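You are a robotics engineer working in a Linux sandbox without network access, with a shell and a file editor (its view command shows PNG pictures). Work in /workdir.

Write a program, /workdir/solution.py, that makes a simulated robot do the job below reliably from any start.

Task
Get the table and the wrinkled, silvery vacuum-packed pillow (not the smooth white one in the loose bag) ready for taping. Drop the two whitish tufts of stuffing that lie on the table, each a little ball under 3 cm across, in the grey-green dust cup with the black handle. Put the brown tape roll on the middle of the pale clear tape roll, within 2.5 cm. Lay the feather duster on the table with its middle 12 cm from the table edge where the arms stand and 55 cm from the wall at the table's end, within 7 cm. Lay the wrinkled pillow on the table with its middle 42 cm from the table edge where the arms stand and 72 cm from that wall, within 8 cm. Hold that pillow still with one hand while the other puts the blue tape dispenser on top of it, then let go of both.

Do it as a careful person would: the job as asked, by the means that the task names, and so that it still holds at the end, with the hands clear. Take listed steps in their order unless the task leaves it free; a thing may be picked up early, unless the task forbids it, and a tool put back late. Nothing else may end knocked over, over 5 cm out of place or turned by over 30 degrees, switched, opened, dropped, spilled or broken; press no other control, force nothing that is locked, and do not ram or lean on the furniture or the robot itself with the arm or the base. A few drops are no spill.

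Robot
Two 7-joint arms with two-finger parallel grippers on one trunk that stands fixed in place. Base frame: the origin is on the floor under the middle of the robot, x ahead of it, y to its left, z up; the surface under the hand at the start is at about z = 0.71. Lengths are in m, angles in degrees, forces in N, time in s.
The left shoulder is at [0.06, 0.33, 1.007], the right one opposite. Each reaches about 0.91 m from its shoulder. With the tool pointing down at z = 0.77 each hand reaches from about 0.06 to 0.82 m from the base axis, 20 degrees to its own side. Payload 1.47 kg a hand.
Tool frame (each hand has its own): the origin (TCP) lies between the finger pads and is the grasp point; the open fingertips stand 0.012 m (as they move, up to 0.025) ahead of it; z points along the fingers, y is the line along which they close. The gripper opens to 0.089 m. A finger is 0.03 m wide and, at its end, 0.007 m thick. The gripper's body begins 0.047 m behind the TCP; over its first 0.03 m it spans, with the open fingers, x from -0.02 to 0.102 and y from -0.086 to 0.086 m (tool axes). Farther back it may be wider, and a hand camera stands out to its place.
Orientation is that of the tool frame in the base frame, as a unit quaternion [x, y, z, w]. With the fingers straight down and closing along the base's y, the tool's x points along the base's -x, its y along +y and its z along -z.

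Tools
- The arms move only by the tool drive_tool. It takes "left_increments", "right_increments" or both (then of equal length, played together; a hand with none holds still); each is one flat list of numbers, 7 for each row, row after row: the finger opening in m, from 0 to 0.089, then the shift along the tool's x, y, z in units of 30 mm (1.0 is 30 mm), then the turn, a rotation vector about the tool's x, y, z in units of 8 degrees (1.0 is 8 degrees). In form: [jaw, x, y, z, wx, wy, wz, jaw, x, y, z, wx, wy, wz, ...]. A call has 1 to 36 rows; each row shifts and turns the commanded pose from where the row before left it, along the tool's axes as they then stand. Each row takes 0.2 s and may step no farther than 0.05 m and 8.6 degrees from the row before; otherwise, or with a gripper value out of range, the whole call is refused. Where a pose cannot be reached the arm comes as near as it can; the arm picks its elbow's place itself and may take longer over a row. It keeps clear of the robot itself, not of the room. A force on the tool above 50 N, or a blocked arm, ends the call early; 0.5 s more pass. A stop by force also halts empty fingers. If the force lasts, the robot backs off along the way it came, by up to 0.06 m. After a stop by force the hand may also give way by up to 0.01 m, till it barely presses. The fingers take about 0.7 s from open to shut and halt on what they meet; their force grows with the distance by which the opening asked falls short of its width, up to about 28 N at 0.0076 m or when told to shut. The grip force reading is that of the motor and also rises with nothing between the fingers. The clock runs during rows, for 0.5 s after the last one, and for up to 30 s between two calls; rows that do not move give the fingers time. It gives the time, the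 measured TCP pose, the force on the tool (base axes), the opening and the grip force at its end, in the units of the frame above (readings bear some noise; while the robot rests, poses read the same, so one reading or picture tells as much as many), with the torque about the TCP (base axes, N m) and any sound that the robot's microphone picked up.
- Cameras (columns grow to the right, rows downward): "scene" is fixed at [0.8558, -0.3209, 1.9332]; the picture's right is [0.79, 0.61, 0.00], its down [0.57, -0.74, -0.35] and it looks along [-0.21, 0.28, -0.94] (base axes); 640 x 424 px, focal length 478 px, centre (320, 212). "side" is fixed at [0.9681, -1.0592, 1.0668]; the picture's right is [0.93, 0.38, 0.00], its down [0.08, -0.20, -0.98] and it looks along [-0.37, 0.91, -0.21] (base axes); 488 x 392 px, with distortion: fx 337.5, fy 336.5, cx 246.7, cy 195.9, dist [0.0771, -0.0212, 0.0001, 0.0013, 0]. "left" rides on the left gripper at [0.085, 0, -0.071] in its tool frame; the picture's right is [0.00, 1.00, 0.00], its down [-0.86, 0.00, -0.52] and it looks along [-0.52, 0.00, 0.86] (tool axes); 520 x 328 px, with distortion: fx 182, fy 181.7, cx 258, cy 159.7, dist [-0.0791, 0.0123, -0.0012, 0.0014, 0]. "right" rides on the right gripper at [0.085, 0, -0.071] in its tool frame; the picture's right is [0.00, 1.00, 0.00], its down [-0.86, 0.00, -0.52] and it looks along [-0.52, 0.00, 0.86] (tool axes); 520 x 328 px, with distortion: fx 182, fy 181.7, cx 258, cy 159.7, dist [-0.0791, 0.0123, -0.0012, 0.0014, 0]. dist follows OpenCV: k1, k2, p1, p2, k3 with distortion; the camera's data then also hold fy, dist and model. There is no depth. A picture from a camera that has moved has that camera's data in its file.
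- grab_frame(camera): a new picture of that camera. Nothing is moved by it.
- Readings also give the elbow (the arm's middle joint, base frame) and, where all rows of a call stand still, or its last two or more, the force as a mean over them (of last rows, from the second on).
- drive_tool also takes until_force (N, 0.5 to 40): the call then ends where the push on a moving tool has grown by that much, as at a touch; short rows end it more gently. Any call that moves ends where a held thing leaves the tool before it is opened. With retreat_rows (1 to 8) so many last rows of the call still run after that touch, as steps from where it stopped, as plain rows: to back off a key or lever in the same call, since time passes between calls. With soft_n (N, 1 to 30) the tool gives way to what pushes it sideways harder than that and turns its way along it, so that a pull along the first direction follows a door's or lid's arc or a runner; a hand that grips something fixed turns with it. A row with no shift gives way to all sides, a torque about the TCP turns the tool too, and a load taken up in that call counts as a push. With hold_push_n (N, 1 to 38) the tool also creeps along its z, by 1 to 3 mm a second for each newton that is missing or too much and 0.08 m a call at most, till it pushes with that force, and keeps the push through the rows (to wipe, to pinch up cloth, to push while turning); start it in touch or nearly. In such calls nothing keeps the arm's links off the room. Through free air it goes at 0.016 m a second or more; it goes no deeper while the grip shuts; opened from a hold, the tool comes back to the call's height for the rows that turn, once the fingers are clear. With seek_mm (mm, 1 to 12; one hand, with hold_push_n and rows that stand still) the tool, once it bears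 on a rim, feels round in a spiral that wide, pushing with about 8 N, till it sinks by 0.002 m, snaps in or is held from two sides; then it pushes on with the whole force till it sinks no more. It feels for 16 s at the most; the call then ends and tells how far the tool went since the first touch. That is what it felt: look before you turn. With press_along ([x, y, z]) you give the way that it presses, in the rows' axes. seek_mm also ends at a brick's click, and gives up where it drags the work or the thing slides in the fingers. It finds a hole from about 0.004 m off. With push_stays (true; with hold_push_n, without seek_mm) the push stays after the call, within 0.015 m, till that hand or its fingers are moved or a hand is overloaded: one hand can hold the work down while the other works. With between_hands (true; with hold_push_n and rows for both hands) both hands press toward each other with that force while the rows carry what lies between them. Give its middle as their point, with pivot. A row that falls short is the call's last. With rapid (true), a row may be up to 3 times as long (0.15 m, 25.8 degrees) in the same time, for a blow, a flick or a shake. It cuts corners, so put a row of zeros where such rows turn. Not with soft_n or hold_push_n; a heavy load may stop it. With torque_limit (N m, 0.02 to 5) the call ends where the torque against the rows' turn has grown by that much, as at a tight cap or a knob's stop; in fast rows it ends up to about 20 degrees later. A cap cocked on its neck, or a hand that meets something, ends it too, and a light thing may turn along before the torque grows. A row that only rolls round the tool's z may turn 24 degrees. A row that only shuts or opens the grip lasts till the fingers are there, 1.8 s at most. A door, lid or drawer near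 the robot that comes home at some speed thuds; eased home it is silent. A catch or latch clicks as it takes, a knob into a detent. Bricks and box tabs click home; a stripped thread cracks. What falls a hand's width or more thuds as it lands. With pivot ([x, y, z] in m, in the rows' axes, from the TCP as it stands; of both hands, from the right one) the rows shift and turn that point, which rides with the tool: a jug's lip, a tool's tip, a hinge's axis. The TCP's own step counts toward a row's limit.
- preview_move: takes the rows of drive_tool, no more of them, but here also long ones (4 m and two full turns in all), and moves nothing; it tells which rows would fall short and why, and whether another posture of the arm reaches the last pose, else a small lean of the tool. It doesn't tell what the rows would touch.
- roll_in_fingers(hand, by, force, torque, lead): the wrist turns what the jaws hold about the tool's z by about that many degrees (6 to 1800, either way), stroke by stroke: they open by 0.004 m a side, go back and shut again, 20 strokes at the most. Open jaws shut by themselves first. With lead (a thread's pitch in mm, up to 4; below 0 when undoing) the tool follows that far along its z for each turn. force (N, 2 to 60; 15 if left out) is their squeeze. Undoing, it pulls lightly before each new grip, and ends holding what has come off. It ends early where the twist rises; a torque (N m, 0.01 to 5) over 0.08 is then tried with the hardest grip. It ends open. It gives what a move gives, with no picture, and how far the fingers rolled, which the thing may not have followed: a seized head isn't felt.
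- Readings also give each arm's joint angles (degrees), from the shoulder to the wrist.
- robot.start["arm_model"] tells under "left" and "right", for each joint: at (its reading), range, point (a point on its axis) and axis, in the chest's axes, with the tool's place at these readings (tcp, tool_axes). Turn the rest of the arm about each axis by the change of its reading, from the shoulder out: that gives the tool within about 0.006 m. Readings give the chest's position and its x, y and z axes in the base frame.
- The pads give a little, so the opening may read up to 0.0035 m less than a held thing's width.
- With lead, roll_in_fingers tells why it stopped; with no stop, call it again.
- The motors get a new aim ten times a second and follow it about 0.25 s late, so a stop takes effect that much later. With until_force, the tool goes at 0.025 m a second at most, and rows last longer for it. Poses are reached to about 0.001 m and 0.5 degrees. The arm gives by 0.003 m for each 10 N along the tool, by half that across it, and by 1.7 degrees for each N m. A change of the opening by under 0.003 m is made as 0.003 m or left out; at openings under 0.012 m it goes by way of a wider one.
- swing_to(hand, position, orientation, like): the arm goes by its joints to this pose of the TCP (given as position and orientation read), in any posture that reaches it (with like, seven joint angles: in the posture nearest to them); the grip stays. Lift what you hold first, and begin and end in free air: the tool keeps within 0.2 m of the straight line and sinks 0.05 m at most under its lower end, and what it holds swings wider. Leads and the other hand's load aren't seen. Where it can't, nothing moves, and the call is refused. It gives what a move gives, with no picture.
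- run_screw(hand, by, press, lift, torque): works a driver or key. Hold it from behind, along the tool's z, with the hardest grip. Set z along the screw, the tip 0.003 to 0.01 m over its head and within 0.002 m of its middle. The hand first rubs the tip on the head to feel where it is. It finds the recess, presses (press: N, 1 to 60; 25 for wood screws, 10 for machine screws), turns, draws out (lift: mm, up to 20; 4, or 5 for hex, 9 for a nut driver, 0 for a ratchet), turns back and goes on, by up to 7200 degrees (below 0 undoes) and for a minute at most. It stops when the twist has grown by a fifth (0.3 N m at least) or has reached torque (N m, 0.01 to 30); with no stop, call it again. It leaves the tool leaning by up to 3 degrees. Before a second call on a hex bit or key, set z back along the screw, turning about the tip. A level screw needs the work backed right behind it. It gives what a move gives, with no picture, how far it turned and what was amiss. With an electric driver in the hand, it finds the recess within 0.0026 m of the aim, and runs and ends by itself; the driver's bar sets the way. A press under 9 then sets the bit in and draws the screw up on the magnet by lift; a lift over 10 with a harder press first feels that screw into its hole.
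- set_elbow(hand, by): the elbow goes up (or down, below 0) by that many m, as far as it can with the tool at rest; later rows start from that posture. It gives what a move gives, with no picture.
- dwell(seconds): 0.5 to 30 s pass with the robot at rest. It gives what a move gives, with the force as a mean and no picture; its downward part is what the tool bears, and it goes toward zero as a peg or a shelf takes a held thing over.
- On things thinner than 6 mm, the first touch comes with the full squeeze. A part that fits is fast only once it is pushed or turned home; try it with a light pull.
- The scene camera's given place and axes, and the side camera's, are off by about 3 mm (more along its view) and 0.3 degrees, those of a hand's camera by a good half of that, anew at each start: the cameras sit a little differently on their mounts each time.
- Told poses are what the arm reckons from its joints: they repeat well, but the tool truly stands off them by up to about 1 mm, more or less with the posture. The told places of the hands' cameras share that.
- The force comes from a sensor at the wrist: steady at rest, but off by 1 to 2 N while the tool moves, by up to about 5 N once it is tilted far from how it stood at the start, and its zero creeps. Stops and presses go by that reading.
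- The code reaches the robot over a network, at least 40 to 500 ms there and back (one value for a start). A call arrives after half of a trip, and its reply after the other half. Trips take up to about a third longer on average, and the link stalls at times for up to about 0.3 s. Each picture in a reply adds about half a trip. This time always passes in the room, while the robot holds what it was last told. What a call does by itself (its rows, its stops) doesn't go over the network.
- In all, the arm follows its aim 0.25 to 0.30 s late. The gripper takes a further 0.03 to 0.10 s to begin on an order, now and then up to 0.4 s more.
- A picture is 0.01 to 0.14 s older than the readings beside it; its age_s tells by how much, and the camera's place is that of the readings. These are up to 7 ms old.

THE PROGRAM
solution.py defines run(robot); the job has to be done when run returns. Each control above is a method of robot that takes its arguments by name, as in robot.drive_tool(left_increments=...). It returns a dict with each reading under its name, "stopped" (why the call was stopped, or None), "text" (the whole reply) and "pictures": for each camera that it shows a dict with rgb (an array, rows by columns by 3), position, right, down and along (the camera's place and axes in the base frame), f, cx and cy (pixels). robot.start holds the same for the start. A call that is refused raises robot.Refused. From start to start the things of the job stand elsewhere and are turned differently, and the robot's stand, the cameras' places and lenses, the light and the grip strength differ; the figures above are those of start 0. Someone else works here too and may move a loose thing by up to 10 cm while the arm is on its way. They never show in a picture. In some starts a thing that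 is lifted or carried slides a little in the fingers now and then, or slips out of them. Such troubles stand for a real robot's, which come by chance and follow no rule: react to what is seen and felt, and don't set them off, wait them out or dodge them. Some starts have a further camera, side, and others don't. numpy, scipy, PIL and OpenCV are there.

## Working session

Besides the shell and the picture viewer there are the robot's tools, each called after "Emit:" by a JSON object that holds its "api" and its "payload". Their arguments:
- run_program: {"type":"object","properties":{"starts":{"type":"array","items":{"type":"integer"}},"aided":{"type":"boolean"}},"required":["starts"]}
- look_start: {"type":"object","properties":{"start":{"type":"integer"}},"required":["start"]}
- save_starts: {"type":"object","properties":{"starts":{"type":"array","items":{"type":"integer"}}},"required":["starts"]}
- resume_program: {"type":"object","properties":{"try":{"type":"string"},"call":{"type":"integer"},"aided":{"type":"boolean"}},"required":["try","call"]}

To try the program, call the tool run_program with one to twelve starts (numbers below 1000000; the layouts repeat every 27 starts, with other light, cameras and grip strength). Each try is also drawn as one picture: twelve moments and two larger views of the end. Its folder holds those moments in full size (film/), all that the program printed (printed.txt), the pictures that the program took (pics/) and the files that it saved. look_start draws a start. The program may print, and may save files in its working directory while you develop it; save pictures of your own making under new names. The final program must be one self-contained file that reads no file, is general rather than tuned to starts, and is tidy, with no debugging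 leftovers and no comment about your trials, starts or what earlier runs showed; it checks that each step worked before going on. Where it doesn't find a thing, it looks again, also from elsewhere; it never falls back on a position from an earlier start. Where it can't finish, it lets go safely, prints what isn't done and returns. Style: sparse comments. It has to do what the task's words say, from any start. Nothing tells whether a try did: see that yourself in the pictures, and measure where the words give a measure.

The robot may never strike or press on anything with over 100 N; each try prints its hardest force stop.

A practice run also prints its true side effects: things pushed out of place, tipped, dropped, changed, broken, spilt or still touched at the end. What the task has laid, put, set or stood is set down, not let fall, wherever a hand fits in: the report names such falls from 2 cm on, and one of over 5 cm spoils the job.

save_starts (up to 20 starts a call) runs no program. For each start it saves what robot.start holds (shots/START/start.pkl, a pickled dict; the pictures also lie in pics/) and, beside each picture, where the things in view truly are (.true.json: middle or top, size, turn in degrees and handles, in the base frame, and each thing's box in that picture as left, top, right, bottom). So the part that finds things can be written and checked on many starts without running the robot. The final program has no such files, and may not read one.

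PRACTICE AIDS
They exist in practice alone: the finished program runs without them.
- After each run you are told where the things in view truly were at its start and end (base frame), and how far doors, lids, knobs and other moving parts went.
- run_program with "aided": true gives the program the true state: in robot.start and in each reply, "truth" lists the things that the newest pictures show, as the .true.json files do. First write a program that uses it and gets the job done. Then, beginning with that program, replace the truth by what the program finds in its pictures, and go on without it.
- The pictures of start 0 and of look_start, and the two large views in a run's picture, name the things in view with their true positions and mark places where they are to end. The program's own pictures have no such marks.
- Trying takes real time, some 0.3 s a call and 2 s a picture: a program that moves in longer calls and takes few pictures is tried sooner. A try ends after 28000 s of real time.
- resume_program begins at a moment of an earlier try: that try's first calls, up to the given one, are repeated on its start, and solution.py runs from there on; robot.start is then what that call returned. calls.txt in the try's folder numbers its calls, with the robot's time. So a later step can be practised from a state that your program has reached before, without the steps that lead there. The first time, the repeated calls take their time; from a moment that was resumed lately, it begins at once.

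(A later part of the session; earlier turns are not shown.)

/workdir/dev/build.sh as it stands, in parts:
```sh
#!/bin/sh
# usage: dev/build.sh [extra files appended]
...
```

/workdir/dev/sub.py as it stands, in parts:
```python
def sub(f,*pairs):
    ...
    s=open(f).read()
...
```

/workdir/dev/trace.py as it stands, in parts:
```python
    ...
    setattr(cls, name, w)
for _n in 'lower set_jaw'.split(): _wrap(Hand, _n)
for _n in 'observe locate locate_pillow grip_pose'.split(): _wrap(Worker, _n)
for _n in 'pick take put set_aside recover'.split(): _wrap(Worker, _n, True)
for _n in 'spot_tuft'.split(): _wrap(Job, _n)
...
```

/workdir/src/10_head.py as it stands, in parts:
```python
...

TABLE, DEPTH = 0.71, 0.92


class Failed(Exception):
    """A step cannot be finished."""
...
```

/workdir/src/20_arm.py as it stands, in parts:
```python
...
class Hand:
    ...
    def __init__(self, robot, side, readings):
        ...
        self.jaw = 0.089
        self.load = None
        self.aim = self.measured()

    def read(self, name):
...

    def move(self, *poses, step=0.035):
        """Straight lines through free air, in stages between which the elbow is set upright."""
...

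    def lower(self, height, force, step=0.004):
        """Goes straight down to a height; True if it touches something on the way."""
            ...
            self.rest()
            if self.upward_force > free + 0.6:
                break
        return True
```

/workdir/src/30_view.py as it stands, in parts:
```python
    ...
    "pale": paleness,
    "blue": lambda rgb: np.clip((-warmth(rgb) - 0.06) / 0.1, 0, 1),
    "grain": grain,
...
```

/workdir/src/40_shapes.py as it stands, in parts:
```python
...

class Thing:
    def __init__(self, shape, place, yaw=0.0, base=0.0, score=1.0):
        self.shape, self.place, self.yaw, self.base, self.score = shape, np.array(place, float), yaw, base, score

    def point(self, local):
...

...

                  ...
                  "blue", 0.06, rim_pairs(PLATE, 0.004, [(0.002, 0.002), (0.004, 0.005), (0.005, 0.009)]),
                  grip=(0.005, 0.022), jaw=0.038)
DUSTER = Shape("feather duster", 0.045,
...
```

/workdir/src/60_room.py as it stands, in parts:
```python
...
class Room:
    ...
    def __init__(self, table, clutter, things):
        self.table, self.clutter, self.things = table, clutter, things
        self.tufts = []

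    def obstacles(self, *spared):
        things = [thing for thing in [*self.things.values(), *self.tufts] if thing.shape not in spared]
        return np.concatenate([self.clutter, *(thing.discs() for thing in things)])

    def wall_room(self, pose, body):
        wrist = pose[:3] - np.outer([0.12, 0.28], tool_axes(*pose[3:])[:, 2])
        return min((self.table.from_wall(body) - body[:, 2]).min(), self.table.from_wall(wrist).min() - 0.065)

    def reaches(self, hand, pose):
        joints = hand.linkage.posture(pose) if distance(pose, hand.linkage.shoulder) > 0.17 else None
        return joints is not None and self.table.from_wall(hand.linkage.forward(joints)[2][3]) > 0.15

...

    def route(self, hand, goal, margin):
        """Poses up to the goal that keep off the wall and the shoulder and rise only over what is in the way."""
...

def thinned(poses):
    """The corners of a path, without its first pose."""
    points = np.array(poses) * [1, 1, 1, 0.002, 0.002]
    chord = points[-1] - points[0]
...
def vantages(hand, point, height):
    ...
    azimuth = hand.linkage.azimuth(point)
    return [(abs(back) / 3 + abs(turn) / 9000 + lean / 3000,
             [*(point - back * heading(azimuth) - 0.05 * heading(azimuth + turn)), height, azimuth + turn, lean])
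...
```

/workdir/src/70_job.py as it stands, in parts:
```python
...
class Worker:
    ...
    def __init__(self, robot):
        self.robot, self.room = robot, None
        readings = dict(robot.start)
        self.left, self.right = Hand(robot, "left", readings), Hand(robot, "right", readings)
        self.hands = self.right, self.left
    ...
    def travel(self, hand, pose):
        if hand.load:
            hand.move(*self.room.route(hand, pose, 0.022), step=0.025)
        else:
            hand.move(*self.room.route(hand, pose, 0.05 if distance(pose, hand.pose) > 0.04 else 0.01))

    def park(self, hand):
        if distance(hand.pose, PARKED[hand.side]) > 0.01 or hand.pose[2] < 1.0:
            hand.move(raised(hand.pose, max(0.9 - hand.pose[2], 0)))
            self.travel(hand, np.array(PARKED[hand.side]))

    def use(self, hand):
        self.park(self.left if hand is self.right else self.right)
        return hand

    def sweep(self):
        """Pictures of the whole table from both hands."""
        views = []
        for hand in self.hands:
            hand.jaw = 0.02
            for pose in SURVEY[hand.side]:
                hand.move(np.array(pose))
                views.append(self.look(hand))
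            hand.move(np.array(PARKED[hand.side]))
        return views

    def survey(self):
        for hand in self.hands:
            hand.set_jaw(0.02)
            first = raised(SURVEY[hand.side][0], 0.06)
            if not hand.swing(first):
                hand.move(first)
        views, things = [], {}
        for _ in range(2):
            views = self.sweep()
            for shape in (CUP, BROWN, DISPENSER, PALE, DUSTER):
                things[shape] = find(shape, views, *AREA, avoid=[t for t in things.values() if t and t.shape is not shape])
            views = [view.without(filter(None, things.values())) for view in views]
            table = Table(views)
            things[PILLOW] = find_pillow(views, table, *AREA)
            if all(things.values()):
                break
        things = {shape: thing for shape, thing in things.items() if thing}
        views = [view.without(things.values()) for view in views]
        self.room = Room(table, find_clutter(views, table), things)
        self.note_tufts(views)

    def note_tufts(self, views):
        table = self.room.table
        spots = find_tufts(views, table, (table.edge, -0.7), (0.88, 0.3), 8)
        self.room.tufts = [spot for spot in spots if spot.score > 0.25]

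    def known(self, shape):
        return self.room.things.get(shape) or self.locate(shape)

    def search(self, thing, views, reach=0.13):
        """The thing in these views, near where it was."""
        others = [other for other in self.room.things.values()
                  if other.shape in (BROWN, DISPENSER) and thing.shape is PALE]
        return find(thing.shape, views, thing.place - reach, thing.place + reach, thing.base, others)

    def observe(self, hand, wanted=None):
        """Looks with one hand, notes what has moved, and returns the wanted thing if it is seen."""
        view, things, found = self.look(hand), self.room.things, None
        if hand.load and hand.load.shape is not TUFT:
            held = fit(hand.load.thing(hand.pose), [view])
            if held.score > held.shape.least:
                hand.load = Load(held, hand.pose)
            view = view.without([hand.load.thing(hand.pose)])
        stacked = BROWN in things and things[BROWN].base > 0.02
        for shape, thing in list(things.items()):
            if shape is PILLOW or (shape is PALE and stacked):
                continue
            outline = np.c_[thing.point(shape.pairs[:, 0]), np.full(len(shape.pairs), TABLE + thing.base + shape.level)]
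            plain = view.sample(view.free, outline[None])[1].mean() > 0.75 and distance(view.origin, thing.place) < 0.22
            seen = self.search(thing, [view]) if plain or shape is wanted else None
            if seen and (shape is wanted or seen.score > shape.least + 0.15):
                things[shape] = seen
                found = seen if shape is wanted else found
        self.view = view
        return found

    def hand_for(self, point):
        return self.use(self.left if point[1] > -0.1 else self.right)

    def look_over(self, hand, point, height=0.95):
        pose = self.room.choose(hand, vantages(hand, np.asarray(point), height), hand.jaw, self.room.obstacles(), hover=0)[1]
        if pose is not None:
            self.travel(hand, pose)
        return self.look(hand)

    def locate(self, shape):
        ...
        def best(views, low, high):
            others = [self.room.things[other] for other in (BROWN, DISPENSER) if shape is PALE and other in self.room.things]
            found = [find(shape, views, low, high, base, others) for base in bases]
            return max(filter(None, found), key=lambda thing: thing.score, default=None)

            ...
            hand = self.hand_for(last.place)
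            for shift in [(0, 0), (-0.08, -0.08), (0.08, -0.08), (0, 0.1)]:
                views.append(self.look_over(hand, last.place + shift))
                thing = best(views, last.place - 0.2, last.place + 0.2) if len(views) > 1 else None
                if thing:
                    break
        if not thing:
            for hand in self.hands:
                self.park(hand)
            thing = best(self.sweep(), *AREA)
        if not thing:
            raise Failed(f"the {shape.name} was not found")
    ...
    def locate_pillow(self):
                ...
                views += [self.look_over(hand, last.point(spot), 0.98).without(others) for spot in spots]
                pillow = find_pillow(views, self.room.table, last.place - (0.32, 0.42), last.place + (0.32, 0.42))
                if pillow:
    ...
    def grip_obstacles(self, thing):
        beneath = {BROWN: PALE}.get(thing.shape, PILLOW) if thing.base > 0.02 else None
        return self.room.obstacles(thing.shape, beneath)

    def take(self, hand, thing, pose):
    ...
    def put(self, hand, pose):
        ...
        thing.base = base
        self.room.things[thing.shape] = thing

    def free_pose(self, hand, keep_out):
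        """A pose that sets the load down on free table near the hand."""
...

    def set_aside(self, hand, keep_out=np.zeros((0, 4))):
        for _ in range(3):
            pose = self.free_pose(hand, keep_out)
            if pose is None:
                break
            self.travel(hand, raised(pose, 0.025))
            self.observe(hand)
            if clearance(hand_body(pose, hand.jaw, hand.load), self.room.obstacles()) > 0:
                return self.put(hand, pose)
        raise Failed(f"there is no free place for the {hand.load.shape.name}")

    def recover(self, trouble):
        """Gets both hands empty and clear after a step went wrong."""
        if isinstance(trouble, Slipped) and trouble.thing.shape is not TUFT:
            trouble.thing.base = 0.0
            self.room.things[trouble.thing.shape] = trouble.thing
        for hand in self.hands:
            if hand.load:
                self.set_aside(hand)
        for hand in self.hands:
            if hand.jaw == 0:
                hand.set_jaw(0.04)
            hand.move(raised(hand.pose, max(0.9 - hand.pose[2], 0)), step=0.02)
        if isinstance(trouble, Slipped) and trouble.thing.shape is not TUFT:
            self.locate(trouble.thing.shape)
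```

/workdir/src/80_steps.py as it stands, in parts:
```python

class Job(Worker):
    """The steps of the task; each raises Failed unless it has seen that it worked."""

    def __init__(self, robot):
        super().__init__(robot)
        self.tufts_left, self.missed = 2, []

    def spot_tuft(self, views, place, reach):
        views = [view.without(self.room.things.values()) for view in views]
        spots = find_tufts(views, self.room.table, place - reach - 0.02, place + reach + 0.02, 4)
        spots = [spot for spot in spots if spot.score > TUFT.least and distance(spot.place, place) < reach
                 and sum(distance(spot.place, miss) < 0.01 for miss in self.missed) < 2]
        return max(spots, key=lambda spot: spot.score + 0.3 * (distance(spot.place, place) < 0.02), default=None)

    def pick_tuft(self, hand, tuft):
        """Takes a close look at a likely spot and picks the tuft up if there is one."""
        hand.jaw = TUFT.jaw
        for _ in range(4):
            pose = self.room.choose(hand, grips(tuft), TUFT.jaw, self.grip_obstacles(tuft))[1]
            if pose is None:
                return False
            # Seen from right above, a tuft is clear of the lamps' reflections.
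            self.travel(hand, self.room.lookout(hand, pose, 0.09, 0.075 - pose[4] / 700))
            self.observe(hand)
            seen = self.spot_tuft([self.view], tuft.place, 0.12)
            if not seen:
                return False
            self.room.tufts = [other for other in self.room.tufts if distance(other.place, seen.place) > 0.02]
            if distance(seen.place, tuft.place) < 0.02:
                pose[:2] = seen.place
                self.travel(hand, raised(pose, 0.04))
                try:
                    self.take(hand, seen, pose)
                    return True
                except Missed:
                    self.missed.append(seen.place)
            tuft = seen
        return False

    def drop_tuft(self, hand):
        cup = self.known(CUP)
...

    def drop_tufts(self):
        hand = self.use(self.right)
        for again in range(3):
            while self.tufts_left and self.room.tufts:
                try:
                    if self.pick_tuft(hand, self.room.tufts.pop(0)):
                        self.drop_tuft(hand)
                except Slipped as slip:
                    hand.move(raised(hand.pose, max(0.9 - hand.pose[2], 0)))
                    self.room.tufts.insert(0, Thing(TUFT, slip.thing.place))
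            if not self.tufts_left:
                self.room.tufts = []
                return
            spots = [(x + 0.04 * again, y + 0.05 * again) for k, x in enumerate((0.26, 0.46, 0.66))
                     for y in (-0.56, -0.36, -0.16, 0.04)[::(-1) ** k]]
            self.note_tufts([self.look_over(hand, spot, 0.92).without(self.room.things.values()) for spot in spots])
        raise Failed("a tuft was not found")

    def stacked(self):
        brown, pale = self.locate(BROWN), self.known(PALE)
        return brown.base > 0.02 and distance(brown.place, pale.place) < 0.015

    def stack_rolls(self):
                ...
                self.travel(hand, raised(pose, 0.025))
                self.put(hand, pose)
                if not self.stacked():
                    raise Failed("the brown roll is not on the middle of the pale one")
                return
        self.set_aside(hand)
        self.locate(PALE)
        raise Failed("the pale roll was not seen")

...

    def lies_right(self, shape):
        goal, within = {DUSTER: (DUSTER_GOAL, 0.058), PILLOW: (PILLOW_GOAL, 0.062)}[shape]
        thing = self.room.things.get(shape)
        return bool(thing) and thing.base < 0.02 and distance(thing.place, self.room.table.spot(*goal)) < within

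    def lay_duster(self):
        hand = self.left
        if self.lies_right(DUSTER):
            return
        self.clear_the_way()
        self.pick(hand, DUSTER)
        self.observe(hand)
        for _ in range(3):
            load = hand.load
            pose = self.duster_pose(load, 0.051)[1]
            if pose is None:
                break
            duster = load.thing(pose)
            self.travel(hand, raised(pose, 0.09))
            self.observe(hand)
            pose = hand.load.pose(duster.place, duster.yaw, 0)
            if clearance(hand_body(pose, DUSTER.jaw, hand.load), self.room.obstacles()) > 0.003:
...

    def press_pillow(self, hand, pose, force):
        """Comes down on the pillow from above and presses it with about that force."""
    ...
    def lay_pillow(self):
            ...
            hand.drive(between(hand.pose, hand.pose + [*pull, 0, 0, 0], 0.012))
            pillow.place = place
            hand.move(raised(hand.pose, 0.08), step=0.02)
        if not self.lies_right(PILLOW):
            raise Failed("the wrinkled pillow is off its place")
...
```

```bash
cd /workdir; cat > /tmp/ed.py <<'EOF'
exec(open('/workdir/dev/sub.py').read())
sub('30_view.py','(-warmth(rgb) - 0.06) / 0.1','(-warmth(rgb) - 0.04) / 0.055')
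sub('40_shapes.py','''                  grip=(0.005, 0.022), jaw=0.038)''','''                  least=0.42, grip=(0.005, 0.022), jaw=0.038)''')
sub('20_arm.py','''        self.load = None
        self.aim = self.measured()
''','''        self.load = self.table = None
        self.aim = self.measured()
''')
swap('20_arm.py','    def move(self, *poses','    def lower(','''    def astray(self, joints, leeway):
        cramped = self.table and self.table.from_wall(self.linkage.forward(joints)[2][3]) < ELBOW_ROOM
        return self.linkage.swivel(joints) > (0.012 if cramped else leeway)

    def move(self, *poses, step=0.035):
        """Straight lines through free air, in stages between which the elbow is set upright."""
        path = polyline([self.pose, *map(self.linkage.unwound, poses)], step)[1:]
        setbacks = 0
        while len(path):
            if self.astray(self.joints, 0.025):
                self.swing(self.pose)
            joints, stage = self.joints, [self.pose]
            for pose in path:
                joints = self.linkage.solve(pose, joints, 2)[0]
                stage.append(pose)
                if len(stage) > 3 and self.astray(joints, 0.04):
                    break
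            stopped = self.drive(stage[1:])
            position, axes = self.measured()
            if not stopped and np.linalg.norm(position - self.aim[0]) < 0.004 and np.abs(axes - self.aim[1]).max() < 0.03:
                path = path[len(stage) - 1:]
                continue
            self.aim, setbacks = (position, axes), setbacks + 1
            nearest = np.argmin(np.linalg.norm((stage - self.pose) * POSE_SCALE, axis=1))
            if setbacks > 2 or (stopped and "held thing" not in stopped):
                self.drive(between(self.pose, stage[max(nearest - 1, 0)], 0.02))
                raise Failed(f"the {self.side} arm does not get there: {stopped or 'out of reach'}")
            self.rest()
            path = np.r_[between(self.pose, stage[nearest], step), path[nearest:]]

''')
sub('10_head.py','TABLE, DEPTH = 0.71, 0.92\n','TABLE, DEPTH = 0.71, 0.92\nELBOW_ROOM = 0.16\nPOSE_SCALE = np.array([1, 1, 1, 0.002, 0.002])\n')
sub('60_room.py','[2][3]) > 0.15','[2][3]) > ELBOW_ROOM','np.array(poses) * [1, 1, 1, 0.002, 0.002]','np.array(poses) * POSE_SCALE')
swap('60_room.py','    def route(self','def thinned','''    def outward_push(self, hand, pose, radius):
        """How much farther from the shoulder a pose has to be, also lest the elbow swing back into the wall."""
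        linkage = hand.linkage
        spoke = np.r_[heading(linkage.azimuth(pose)), 0, 0, 0]
        least = max(radius - distance(pose, linkage.shoulder), 0)
        return next((push for push in least + np.arange(0, 0.15, 0.01)
                     if self.table.from_wall(linkage.elbow(raised(pose, 0.05) + push * spoke)) > ELBOW_ROOM + 0.01), least)

    def route(self, hand, goal, beside, above):
        """Poses up to the goal that keep off the wall and the shoulder and rise only over what is in the way."""
        ends = hand.pose, hand.linkage.unwound(goal)
        path, shoulder = polyline(ends, 0.02), hand.linkage.shoulder
        radius = min(0.28, *(distance(end, shoulder) for end in ends))
        pushes = spread([self.outward_push(hand, pose, radius) for pose in path], path, 1.0)
        path[:, :2] += [push * heading(hand.linkage.azimuth(pose)) for push, pose in zip(pushes, path)]
        rooms = np.array([self.wall_room(pose, hand_body(pose, hand.jaw, hand.load)) for pose in path])
        path[:, :2] -= np.outer(spread(min(0.03, rooms[0], rooms[-1]) - rooms, path, 1.0), self.table.wallward)
        path, obstacles, needs = polyline([ends[0], *path, ends[1]], 0.021), self.obstacles(), []
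        for pose in path:
            sideways, upward = gaps(hand_body(pose, hand.jaw, hand.load), obstacles)
            needs.append((above - upward[sideways < beside]).max(initial=0))
        path[:, 2] += spread(needs, path, 1.5)
        return thinned([ends[0], *path, ends[1]])


''')
sub('60_room.py','''    return [(abs(back) / 3 + abs(turn) / 9000 + lean / 3000,''','''    return [(abs(back) / 3 + abs(turn) / 9000 + abs(azimuth + turn - hand.pose[3]) / 6000 + lean / 3000,''')
sub('70_job.py','''        if hand.load:
            hand.move(*self.room.route(hand, pose, 0.022), step=0.025)
        else:
            hand.move(*self.room.route(hand, pose, 0.05 if distance(pose, hand.pose) > 0.04 else 0.01))
''','''        if hand.load:
            hand.move(*self.room.route(hand, pose, 0.022, 0.022), step=0.025)
        else:
            # On a long way the hand also clears things that may have been moved since it last looked.
            beside = np.interp(distance(pose, hand.pose), [0.03, 0.1, 0.15], [0.01, 0.03, 0.11])
            hand.move(*self.room.route(hand, pose, beside, min(beside, 0.035)))
''','''            hand.move(raised(hand.pose, max(0.9 - hand.pose[2], 0)))
            self.travel(hand, np.array(PARKED''','''            self.travel(hand, np.array(PARKED''',
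'''        self.room = Room(table, find_clutter(views, table), things)
''','''        self.room = Room(table, find_clutter(views, table), things)
        self.left.table = self.right.table = table
''',
'''        if hand.load and hand.load.shape is not TUFT:
            held = fit(hand.load.thing(hand.pose), [view])
            if held.score > held.shape.least:
                hand.load = Load(held, hand.pose)
''','''        if hand.load and hand.load.shape is not TUFT:
            held = fit(hand.load.thing(hand.pose), [view])
            if held.score > held.shape.least and held.shape is not DUSTER:
                hand.load = Load(held, hand.pose)
''',
'''            for shift in [(0, 0), (-0.08, -0.08), (0.08, -0.08), (0, 0.1)]:
                views.append(self.look_over(hand, last.place + shift))
''','''            for shift in turned([(0, 0), (0.1, 0), (0.05, -0.1), (0.05, 0.1)], hand.linkage.azimuth(last.place)):
                views.append(self.look_over(hand, last.place + shift))
''')
EOF
python3 /tmp/ed.py; grep -n "self.view\b" src/*.py
```

```text
src/70_job.py:114:        self.view = view
src/80_steps.py:27:            seen = self.spot_tuft([self.view], tuft.place, 0.12)
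```

```bash
cd /workdir; cat > /tmp/ed.py <<'EOF'
exec(open('/workdir/dev/sub.py').read())
sub('20_arm.py','''        self.load = self.table = None
''','''        self.load = self.table = None
        self.pressing = False
''')
sub('40_shapes.py','''class Thing:
    def __init__''','''class Thing:
    """A shape at its place; a score of zero means that it has to be looked for again."""

    def __init__''')
sub('60_room.py','''        self.tufts = []

''','''        self.tufts = []

    def enter(self, thing):
        if thing.shape is TUFT:
            self.tufts.insert(0, thing)
        else:
            self.things[thing.shape] = thing

    def doubt(self, *shapes):
        for shape in set(shapes) & set(self.things):
            self.things[shape].score = 0.0

''')
swap('70_job.py','    def park(self','    def sweep(','''    def park(self, hand):
        if hand.pressing:
            hand.pressing = False
            hand.set_jaw(max(hand.jaw, 0.03))
            hand.move(raised(hand.pose, 0.02), step=0.004)
        if distance(hand.pose, PARKED[hand.side]) > 0.01 or hand.pose[2] < 1.0:
            self.travel(hand, np.array(PARKED[hand.side]))

    def use(self, hand):
        other = self.left if hand is self.right else self.right
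        if hand.pressing:
            self.park(hand)
        if not other.pressing:
            self.park(other)
        return hand

''')
sub('70_job.py','''        self.robot, self.room = robot, None
''','''        self.robot, self.room = robot, None
        self.troubles = Failed, robot.Refused
''','''        """Pictures of the whole table from both hands."""
        views = []
''','''        """Pictures of the whole table from both hands."""
        views = []
        for hand in self.hands if self.room else ():
            self.park(hand)
''')
swap('70_job.py','    def known(self','    def hand_for(','''    def known(self, shape):
        thing = self.room.things.get(shape)
        if thing and thing.score:
            return thing
        return self.locate_pillow() if shape is PILLOW else self.locate(shape)

    def search(self, shape, views, low, high, base):
        # The other rolls have pale parts too.
        others = [thing for thing in self.room.things.values() if shape is PALE and thing.shape in (BROWN, DISPENSER)]
        return find(shape, views, low, high, base, others)

    def update(self, view, wanted=None):
        """Notes what has moved, and returns the wanted thing if it is seen."""
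        things, found = self.room.things, None
        stacked = BROWN in things and things[BROWN].base > 0.02
        for shape, thing in list(things.items()):
            if shape is PILLOW or (shape is PALE and stacked) or not thing.score:
                continue
            outline = np.c_[thing.point(shape.pairs[:, 0]), np.full(len(shape.pairs), TABLE + thing.base + shape.level)]
            plain = view.sample(view.free, outline[None])[1].mean() > 0.75 and distance(view.origin, thing.place) < 0.22
            if plain or shape is wanted:
                seen = self.search(shape, [view], thing.place - 0.13, thing.place + 0.13, thing.base)
                if seen and (shape is wanted or seen.score > shape.least + 0.15):
                    things[shape] = seen
                    found = seen if shape is wanted else found
        return found

    def observe(self, hand, wanted=None):
        """Looks at the load and at what lies around; returns the wanted thing if it is seen."""
        view = self.look(hand)
        if hand.load and hand.load.shape in (BROWN, DISPENSER):
            held = fit(hand.load.thing(hand.pose), [view])
            if held.score > 0.55:
                hand.load = Load(held, hand.pose)
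        if hand.load and hand.load.shape is not TUFT:
            view = view.without([hand.load.thing(hand.pose)])
        return self.update(view, wanted)

''')
sub('70_job.py','''            others = [self.room.things[other] for other in (BROWN, DISPENSER) if shape is PALE and other in self.room.things]
            found = [find(shape, views, low, high, base, others) for base in bases]
''','''            found = [self.search(shape, views, low, high, base) for base in bases]
''','''        if not thing:
            for hand in self.hands:
                self.park(hand)
            thing = best(self.sweep(), *AREA)
''','''        thing = thing or best(self.sweep(), *AREA)
''','''            for hand in self.hands:
                self.park(hand)
            pillow = find_pillow(''','''            pillow = find_pillow(''',
'''        return self.room.obstacles(thing.shape, beneath)
''','''        return np.r_[self.room.obstacles(thing.shape, beneath), self.pressing_hands()]

    def pressing_hands(self):
        return np.reshape([[*hand.pose[:2], 0.085, 2.0] for hand in self.hands if hand.pressing], (-1, 4))
''',
'''        self.room.things[thing.shape] = thing

    def free_pose''','''        self.room.enter(thing)

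    def free_pose''')
swap('70_job.py','    def set_aside(',None,'''    def set_aside(self, hand, keep_out=np.zeros((0, 4))):
        for _ in range(3):
            pose = self.free_pose(hand, keep_out)
            if pose is None:
                break
            self.travel(hand, raised(pose, 0.025))
            self.observe(hand)
            if clearance(hand_body(pose, hand.jaw, hand.load), self.room.obstacles()) > 0:
                return self.put(hand, pose)
        raise Failed(f"there is no free place for the {hand.load.shape.name}")

    def let_go(self, hand):
        """Sets the load down right where it is."""
        hand.lower(hand.load.drop - 0.01, 2.5)
        thing = self.release(hand)
        self.room.enter(Thing(thing.shape, thing.place, thing.yaw, score=0.0))

    def recover(self, trouble):
        """Gets both hands empty and clear after a step went wrong."""
        self.room.doubt(PILLOW)
        for unload in (self.set_aside, self.set_aside, self.let_go, self.let_go):
            if isinstance(trouble, Slipped):
                self.room.enter(Thing(trouble.thing.shape, trouble.thing.place, trouble.thing.yaw, score=0.0))
            try:
                for hand in sorted(self.hands, key=lambda hand: bool(hand.load)):
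                    if hand.load:
                        unload(hand)
                    if not hand.pressing:
                        hand.move(raised(hand.pose, np.clip(0.87 - hand.pose[2], 0, 0.1)), step=0.02)
                    self.park(hand)
                return
            except self.troubles as further:
                trouble = further
''')

swap('80_steps.py','class Job(Worker):','    def drop_tuft(self','''class Job(Worker):
    """The steps of the task, each with a check that it has worked."""

    def __init__(self, robot):
        super().__init__(robot)
        self.tufts_left, self.searches, self.missed = 2, 0, []

    def spot_tuft(self, hand, place, reach=0.12):
        view = self.look(hand)
        self.update(view)
        spots = find_tufts([view.without(self.room.things.values())], self.room.table,
                           place - reach - 0.02, place + reach + 0.02, 4)
        spots = [spot for spot in spots if spot.score > TUFT.least and distance(spot.place, place) < reach
                 and sum(distance(spot.place, miss) < 0.01 for miss in self.missed) < 2]
        return max(spots, key=lambda spot: spot.score + 0.3 * (distance(spot.place, place) < 0.02), default=None)

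    def pick_tuft(self, hand, tuft):
        """Takes a close look at a likely spot and picks the tuft up if there is one."""
        hand.jaw = TUFT.jaw
        for _ in range(4):
            pose = self.room.choose(hand, grips(tuft), TUFT.jaw, self.grip_obstacles(tuft))[1]
            if pose is None:
                return False
            # Seen from right above, a tuft is clear of the lamps' reflections.
            self.travel(hand, self.room.lookout(hand, pose, 0.09, 0.075 - pose[4] / 700))
            seen = self.spot_tuft(hand, tuft.place)
            if not seen:
                return False
            self.room.tufts = [other for other in self.room.tufts if distance(other.place, seen.place) > 0.02]
            if distance(seen.place, tuft.place) < 0.02:
                pose[:2] = seen.place
                self.travel(hand, raised(pose, 0.04))
                try:
                    self.take(hand, seen, pose)
                    return True
                except Missed:
                    self.missed.append(seen.place)
            tuft = seen
        return False

''')
swap('80_steps.py','    def drop_tufts(self','        self.known(PALE)\n        self.pick','''    def drop_tufts(self):
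        hand = self.use(self.right)
        if not self.room.tufts:
            shift, self.searches = 0.04 * (self.searches % 3), self.searches + 1
            spots = [(x + shift, y + shift) for k, x in enumerate((0.26, 0.46, 0.66))
                     for y in (-0.56, -0.36, -0.16, 0.04)[::(-1) ** k]]
            self.note_tufts([self.look_over(hand, spot, 0.92).without(self.room.things.values()) for spot in spots])
        while self.tufts_left and self.room.tufts:
            if self.pick_tuft(hand, self.room.tufts.pop(0)):
                self.drop_tuft(hand)
        self.room.tufts = []

    def rolls_stacked(self):
        brown = self.known(BROWN)
        return brown.base > 0.02 and distance(brown.place, self.known(PALE).place) < 0.015

    def stack_rolls(self):
        hand = self.left
''')
sub('80_steps.py','''                self.put(hand, pose)
                if not self.stacked():
                    raise Failed("the brown roll is not on the middle of the pale one")
                return
        self.set_aside(hand)
        self.locate(PALE)
''','''                self.put(hand, pose)
                return self.room.doubt(BROWN)
        self.room.doubt(PALE)
''')
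swap('80_steps.py','    def lies_right(','    def press_pillow(','''    def lies_right(self, shape):
        goal, within = {DUSTER: (DUSTER_GOAL, 0.058), PILLOW: (PILLOW_GOAL, 0.062)}[shape]
        thing = self.known(shape)
        return thing.base < 0.02 and distance(thing.place, self.room.table.spot(*goal)) < within

    def lay_duster(self):
        hand = self.left
        self.clear_the_way()
        self.pick(hand, DUSTER)
        for _ in range(3):
            pose = self.duster_pose(hand.load, 0.051)[1]
            if pose is None:
                break
            self.travel(hand, raised(pose, 0.09))
            self.observe(hand)
            if clearance(hand_body(pose, DUSTER.jaw, hand.load), self.room.obstacles()) > 0.003:
                self.put(hand, pose)
                return self.room.doubt(DUSTER)
        raise Failed("there is no room for the feather duster")

''')
swap('80_steps.py','    def press_pillow(',None,'''    def press_pillow(self, hand, spots, jaw, pull=(0, 0)):
        """Comes down on one of the spots (cost, place) and presses lightly; returns the force reading in free air."""
        options = [(cost + lean / 1500 + abs(turn) / 6000,
                    [*spot, tool_height(0.036 + fingertip(jaw), lean), hand.linkage.azimuth(spot) + turn, lean])
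                   for cost, spot in spots for turn in (0, -20, 20) for lean in (0, 12, 24, 36)]
        options = [option for option in options if self.room.reaches(hand, np.add(option[1], [*pull, 0, 0, 0]))]
        pose = self.room.choose(self.use(hand), options, jaw, self.room.obstacles(PILLOW))[1]
        if pose is None:
            raise Failed("the wrinkled pillow is out of reach")
        hand.jaw = jaw
        self.travel(hand, raised(pose, 0.06))
        hand.move(raised(pose, 0.025), step=0.02)
        hand.rest()
        free, hand.pressing = hand.upward_force, True
        if not hand.lower(pose[2] - 0.025, 2):
            raise Failed("the fingers did not meet the pillow")
        hand.press(free + 5)
        return free

    def lay_pillow(self):
        hand = self.right
        for _ in range(3):
            pillow = self.known(PILLOW)
            self.clear_the_way()
            place = self.pillow_track(self.room.obstacles(PILLOW), 0.05)[0]
            pull = place - pillow.place
            if np.linalg.norm(pull) < 0.02 and self.lies_right(PILLOW):
                return
            # Drawn by a point ahead of its middle, the pillow follows without turning.
            spots = [(abs(ahead - 0.04) / 3, pillow.place + ahead * heading(bearing(pull))) for ahead in (0.02, 0.04, 0.06)]
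            self.press_pillow(hand, spots, 0.08, pull)
            hand.drive(between(hand.pose, hand.pose + [*pull, 0, 0, 0], 0.012))
            self.room.enter(Thing(PILLOW, place, pillow.yaw, score=0.0))
            hand.move(raised(hand.pose, 0.08), step=0.02)
            hand.pressing = False

    def pillow_loaded(self):
        dispenser, pillow = self.known(DISPENSER), self.known(PILLOW)
        along, across = np.abs(turned(dispenser.place - pillow.place, -pillow.yaw))
        return dispenser.base > 0.02 and along < 0.17 and across < 0.07

    def load_pillow(self):
        holder, hand = self.right, self.left
        if not self.lies_right(PILLOW):
            return self.lay_pillow()
        pillow = self.known(PILLOW)
        free = self.press_pillow(holder, [(abs(u + 0.16), pillow.point((u, 0))) for u in (-0.15, -0.16, -0.17)], 0.03)
        holder.set_jaw(0.0)
        self.pick(hand, DISPENSER)
        self.observe(hand)
        if not (holder.pressing and holder.press(free + 4)):
            raise Failed("the pillow is not held")
        options = [(abs(by) / 12000 + np.hypot(u - 0.03, v),
                    hand.load.pose(pillow.point((u, v)), hand.pose[3] + hand.load.turn + by, 0.061))
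                   for by in range(-180, 180, 15) for u in (0.03, 0.06) for v in (0, 0.02)]
        obstacles = np.r_[self.room.obstacles(PILLOW), self.pressing_hands()]
        pose = self.room.choose(hand, options, DISPENSER.jaw, obstacles, hand.load)[1]
        if pose is None:
            raise Failed("there is no room over the pillow")
        self.travel(hand, raised(pose, 0.028))
        self.put(hand, pose)
        self.park(holder)
        self.room.doubt(DISPENSER)

    def attempt(self, step, done, tries):
        """Repeats a step until its check passes; False if it never does."""
        for left in reversed(range(tries + 1)):
            try:
                if done():
                    return True
                if left:
                    step()
            except self.troubles as trouble:
                print(f"Trouble: {trouble}")
                self.recover(trouble)
        return False

    def work(self):
        """Does all steps, looks everything over once more, and returns what is not done."""
        steps = {"both tufts in the dust cup": (self.drop_tufts, lambda: not self.tufts_left),
                 "the brown roll on the pale roll": (self.stack_rolls, self.rolls_stacked),
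                 "the feather duster in its place": (self.lay_duster, lambda: self.lies_right(DUSTER)),
                 "the wrinkled pillow in its place": (self.lay_pillow, lambda: self.lies_right(PILLOW)),
                 "the tape dispenser on the pillow": (self.load_pillow, self.pillow_loaded)}
        for step, done in steps.values():
            self.attempt(step, done, 5)
        self.room.doubt(BROWN, DUSTER, PILLOW, DISPENSER)
        undone = [name for name, (step, done) in steps.items() if not self.attempt(step, done, 2)]
        self.recover(None)
        return undone


def run(robot):
    job = Job(robot)
    try:
        job.survey()
    except job.troubles as trouble:
        print(f"Not done: the whole job, since {trouble}")
        return
    for name in job.work():
        print(f"Not done: {name}")
''')
sub('20_arm.py','''            if self.upward_force > free + 0.6:
                break
        return True
''','''            if self.upward_force > free + 0.6:
                break
        return True

    def press(self, reading):
        """Sinks in small steps until the force reads that much; False if it does not."""
        for _ in range(12):
            if self.upward_force > reading:
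                return True
            self.drive([raised(self.pose, -0.0012)] * 3)
        return False
''')
sub('/workdir/dev/trace.py',"'lower set_jaw'","'lower set_jaw press'","'observe locate locate_pillow grip_pose'","'observe locate locate_pillow'","'pick take put set_aside recover'","'pick take put set_aside recover let_go sweep'")
EOF
python3 /tmp/ed.py; dev/build.sh dev/trace.py; python3 -m pyflakes solution.py 2>&1 | head; cat src/80_steps.py | sed -n 40,125p
```

```text
1533 solution.py
python3.13: No module named pyflakes
            tuft = seen
        return False

    def drop_tuft(self, hand):
        cup = self.known(CUP)
        for _ in range(4):
            # The open half of the cup is split by its handle.
            options = [(abs(turn) / 3000 + abs(lean) / 1000, [*cup.point((u, -0.047)), TABLE + 0.116, cup.yaw + side + turn, lean])
                       for u in (-0.04, 0.04) for side in (0, 180) for turn in (0, -20, 20) for lean in (0, -8, 8)]
            pose = self.room.choose(hand, options, 0.03, self.room.obstacles(CUP, TUFT))[1]
            if pose is None:
                raise Failed("the dust cup's opening is out of reach")
            self.travel(hand, raised(pose, 0.08))
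            seen = self.observe(hand, CUP)
            if seen and distance(seen.place, cup.place) < 0.02 and abs(wrap(seen.yaw - cup.yaw)) < 12:
                pose = Load(cup, pose).pose(seen.place, seen.yaw, 0)
                hand.move(raised(pose, 0.08), raised(pose, 0.045), step=0.02)
                if not hand.lower(pose[2], 3):
                    hand.rest()
                    hand.load = None
                    hand.set_jaw(0.032)
                    self.tufts_left -= 1
                    return hand.move(raised(pose, 0.08), step=0.015)
                hand.move(raised(pose, 0.08), step=0.015)
            cup = seen or self.locate(CUP)
        raise Failed("the fingers do not get into the dust cup")

    def drop_tufts(self):
        hand = self.use(self.right)
        if not self.room.tufts:
            shift, self.searches = 0.04 * (self.searches % 3), self.searches + 1
            spots = [(x + shift, y + shift) for k, x in enumerate((0.26, 0.46, 0.66))
                     for y in (-0.56, -0.36, -0.16, 0.04)[::(-1) ** k]]
            self.note_tufts([self.look_over(hand, spot, 0.92).without(self.room.things.values()) for spot in spots])
        while self.tufts_left and self.room.tufts:
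            if self.pick_tuft(hand, self.room.tufts.pop(0)):
                self.drop_tuft(hand)
        self.room.tufts = []

    def rolls_stacked(self):
        brown = self.known(BROWN)
        return brown.base > 0.02 and distance(brown.place, self.known(PALE).place) < 0.015

    def stack_rolls(self):
        hand = self.left
        self.known(PALE)
        self.pick(hand, BROWN)
        for standoff in (0.05, 0.05, 0.1, 0.1, 0.14):
            pale, load = self.room.things[PALE], hand.load
            turn = load.turn + hand.pose[3]
            options = [(abs(by) / 12000, load.pose(pale.place, turn + by, PALE.top)) for by in range(-180, 180, 15)]
            pose = self.room.choose(hand, options, BROWN.jaw, self.room.obstacles(PALE), load)[1]
            if pose is None:
                raise Failed("there is no room over the pale roll")
            self.travel(hand, self.room.lookout(hand, pose, 0.025, standoff))
            seen = self.observe(hand, PALE)
            if seen and distance(seen.place, pale.place) < 0.02:
                pose = hand.load.pose(seen.place, pose[3] + hand.load.turn, PALE.top)
                self.travel(hand, raised(pose, 0.025))
                self.put(hand, pose)
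                return self.room.doubt(BROWN)
        self.room.doubt(PALE)
        raise Failed("the pale roll was not seen")

    def pillow_track(self, obstacles, reach):
        """The best place for the pillow near its goal, the room on its way there, and the discs that it sweeps."""
        pillow, goal = self.room.things[PILLOW], self.room.table.spot(*PILLOW_GOAL)
        rated = []
        for shift in offsets(reach, 0.01):
            stages = [Thing(PILLOW, place, pillow.yaw) for place in np.linspace(pillow.place, goal + shift, 6)[1:]]
            room = min(clearance(hanging(stage), obstacles) for stage in stages)
            rated.append((np.hypot(*shift) + 3 * max(0.025 - room, 0), room, stages))
        _, room, stages = min(rated, key=lambda entry: entry[0])
        return stages[-1].place, room, np.concatenate([stage.discs() for stage in stages])

    def duster_places(self, reach):
        """Ways (cost, duster) to lie near its goal, wholly on the table and clear of the pillow's place."""
        table = self.room.table
        pillow = self.pillow_track(self.room.obstacles(PILLOW, DUSTER, DISPENSER), 0.05)[2] if PILLOW in self.room.things else np.zeros((0, 4))
        for shift, yaw in itertools.product(offsets(reach, 0.0125), range(0, 360, 10)):
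            duster = Thing(DUSTER, table.spot(*DUSTER_GOAL) + shift, yaw)
            discs = hanging(duster)
            if (table.from_edge(discs) - discs[:, 2]).min() > 0.005 and clearance(discs, pillow) > 0.02:
                yield np.hypot(*shift) + abs(heading(yaw) @ table.outward) / 100, duster

    def duster_pose(self, load, reach):
```

```bash
cd /workdir; cat > /tmp/ed.py <<'EOF'
exec(open('/workdir/dev/sub.py').read())
swap('70_job.py','    def sweep(self','    def note_tufts(','''    def sweep(self):
        """Pictures of the whole table from both hands, every second time from other places."""
        views, shift = [], (0, -0.04 * (self.sweeps % 2), 0, 0, 0)
        self.sweeps += 1
        for hand in self.hands if self.room else ():
            self.park(hand)
        for hand in self.hands:
            hand.jaw = hand.jaw if hand.load else 0.02
            for pose in SURVEY[hand.side]:
                hand.move(np.add(pose, shift))
                views.append(self.look(hand))
            hand.move(np.array(PARKED[hand.side]))
        return views

    def survey(self):
        for hand in self.hands:
            hand.set_jaw(0.02)
            first = raised(SURVEY[hand.side][0], 0.06)
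            if not hand.swing(first):
                hand.move(first)
        views, things = self.sweep(), {}
        for shape in (CUP, BROWN, DISPENSER, PALE, DUSTER):
            thing = find(shape, views, *AREA, avoid=things.values())
            if thing:
                things[shape] = thing
        views = [view.without(things.values()) for view in views]
        table = Table(views)
        pillow = find_pillow(views, table, *AREA)
        if pillow:
            things[PILLOW] = pillow
            views = [view.without([pillow]) for view in views]
        self.room = Room(table, find_clutter(views, table), things)
        self.left.table = self.right.table = table
        self.note_tufts(views)
        for shape in (CUP, BROWN, DISPENSER, PALE, DUSTER, PILLOW):
            self.known(shape)

''')
sub('70_job.py','''        self.robot, self.room = robot, None
''','''        self.robot, self.room, self.sweeps = robot, None, 0
''')
sub('80_steps.py','''            place = self.pillow_track(self.room.obstacles(PILLOW), 0.05)[0]
''','''            riders = [DISPENSER] if self.known(DISPENSER).base > 0.02 else []
            place = self.pillow_track(self.room.obstacles(PILLOW, *riders), 0.05)[0]
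''','''            self.room.enter(Thing(PILLOW, place, pillow.yaw, score=0.0))
''','''            pillow.place = place
            self.room.doubt(PILLOW, *riders)
''')
swap('80_steps.py','def run(robot):',None,'''def run(robot):
    job = Job(robot)
    for _ in range(3):
        try:
            job.survey()
            break
        except job.troubles as trouble:
            print(f"Trouble: {trouble}")
    for name in job.work() if job.room else ["the whole job"]:
        print(f"Not done: {name}")
''')
EOF
python3 /tmp/ed.py; dev/build.sh dev/trace.py; grep -h "set_jaw R 0.000" runs/013*/log.txt | cut -c1-100
```

```text
1538 solution.py
  80.4 #55    set_jaw R 0.000 -> 0.006 z0.7389 F0.0 w0.0059
 103.9 #69    set_jaw R 0.000 -> 0.005 z0.7365 F0.1 w0.0053
 335.7 #225  set_jaw R 0.000 -> 0.000 z0.7889 F3.3 w0.0000
  81.5 #58    set_jaw R 0.000 -> 0.008 z0.7365 F0.2 w0.0076
 109.0 #74    set_jaw R 0.000 -> 0.006 z0.7365 F2.2 w0.0061
 297.8 #201  set_jaw R 0.000 -> 0.003 z0.7878 F3.8 w0.0034
 352.0 #236  set_jaw R 0.000 -> 0.000 z0.7877 F2.7 w0.0000
 414.7 #276  set_jaw R 0.000 -> 0.003 z0.7849 F3.7 w0.0030
 473.4 #310  set_jaw R 0.000 -> 0.005 z0.7847 F4.3 w0.0049
  85.5 #55    set_jaw R 0.000 -> 0.005 z0.7365 F-0.1 w0.0053
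 113.0 #69    set_jaw R 0.000 -> 0.006 z0.7365 F0.4 w0.0065
 350.9 #202  set_jaw R 0.000 -> 0.003 z0.7847 F4.1 w0.0025
  85.8 #55    set_jaw R 0.000 -> 0.007 z0.7365 F0.1 w0.0073
 114.1 #71    set_jaw R 0.000 -> 0.005 z0.7365 F0.0 w0.0052
 353.7 #214  set_jaw R 0.000 -> 0.000 z0.7849 F4.7 w0.0000
```

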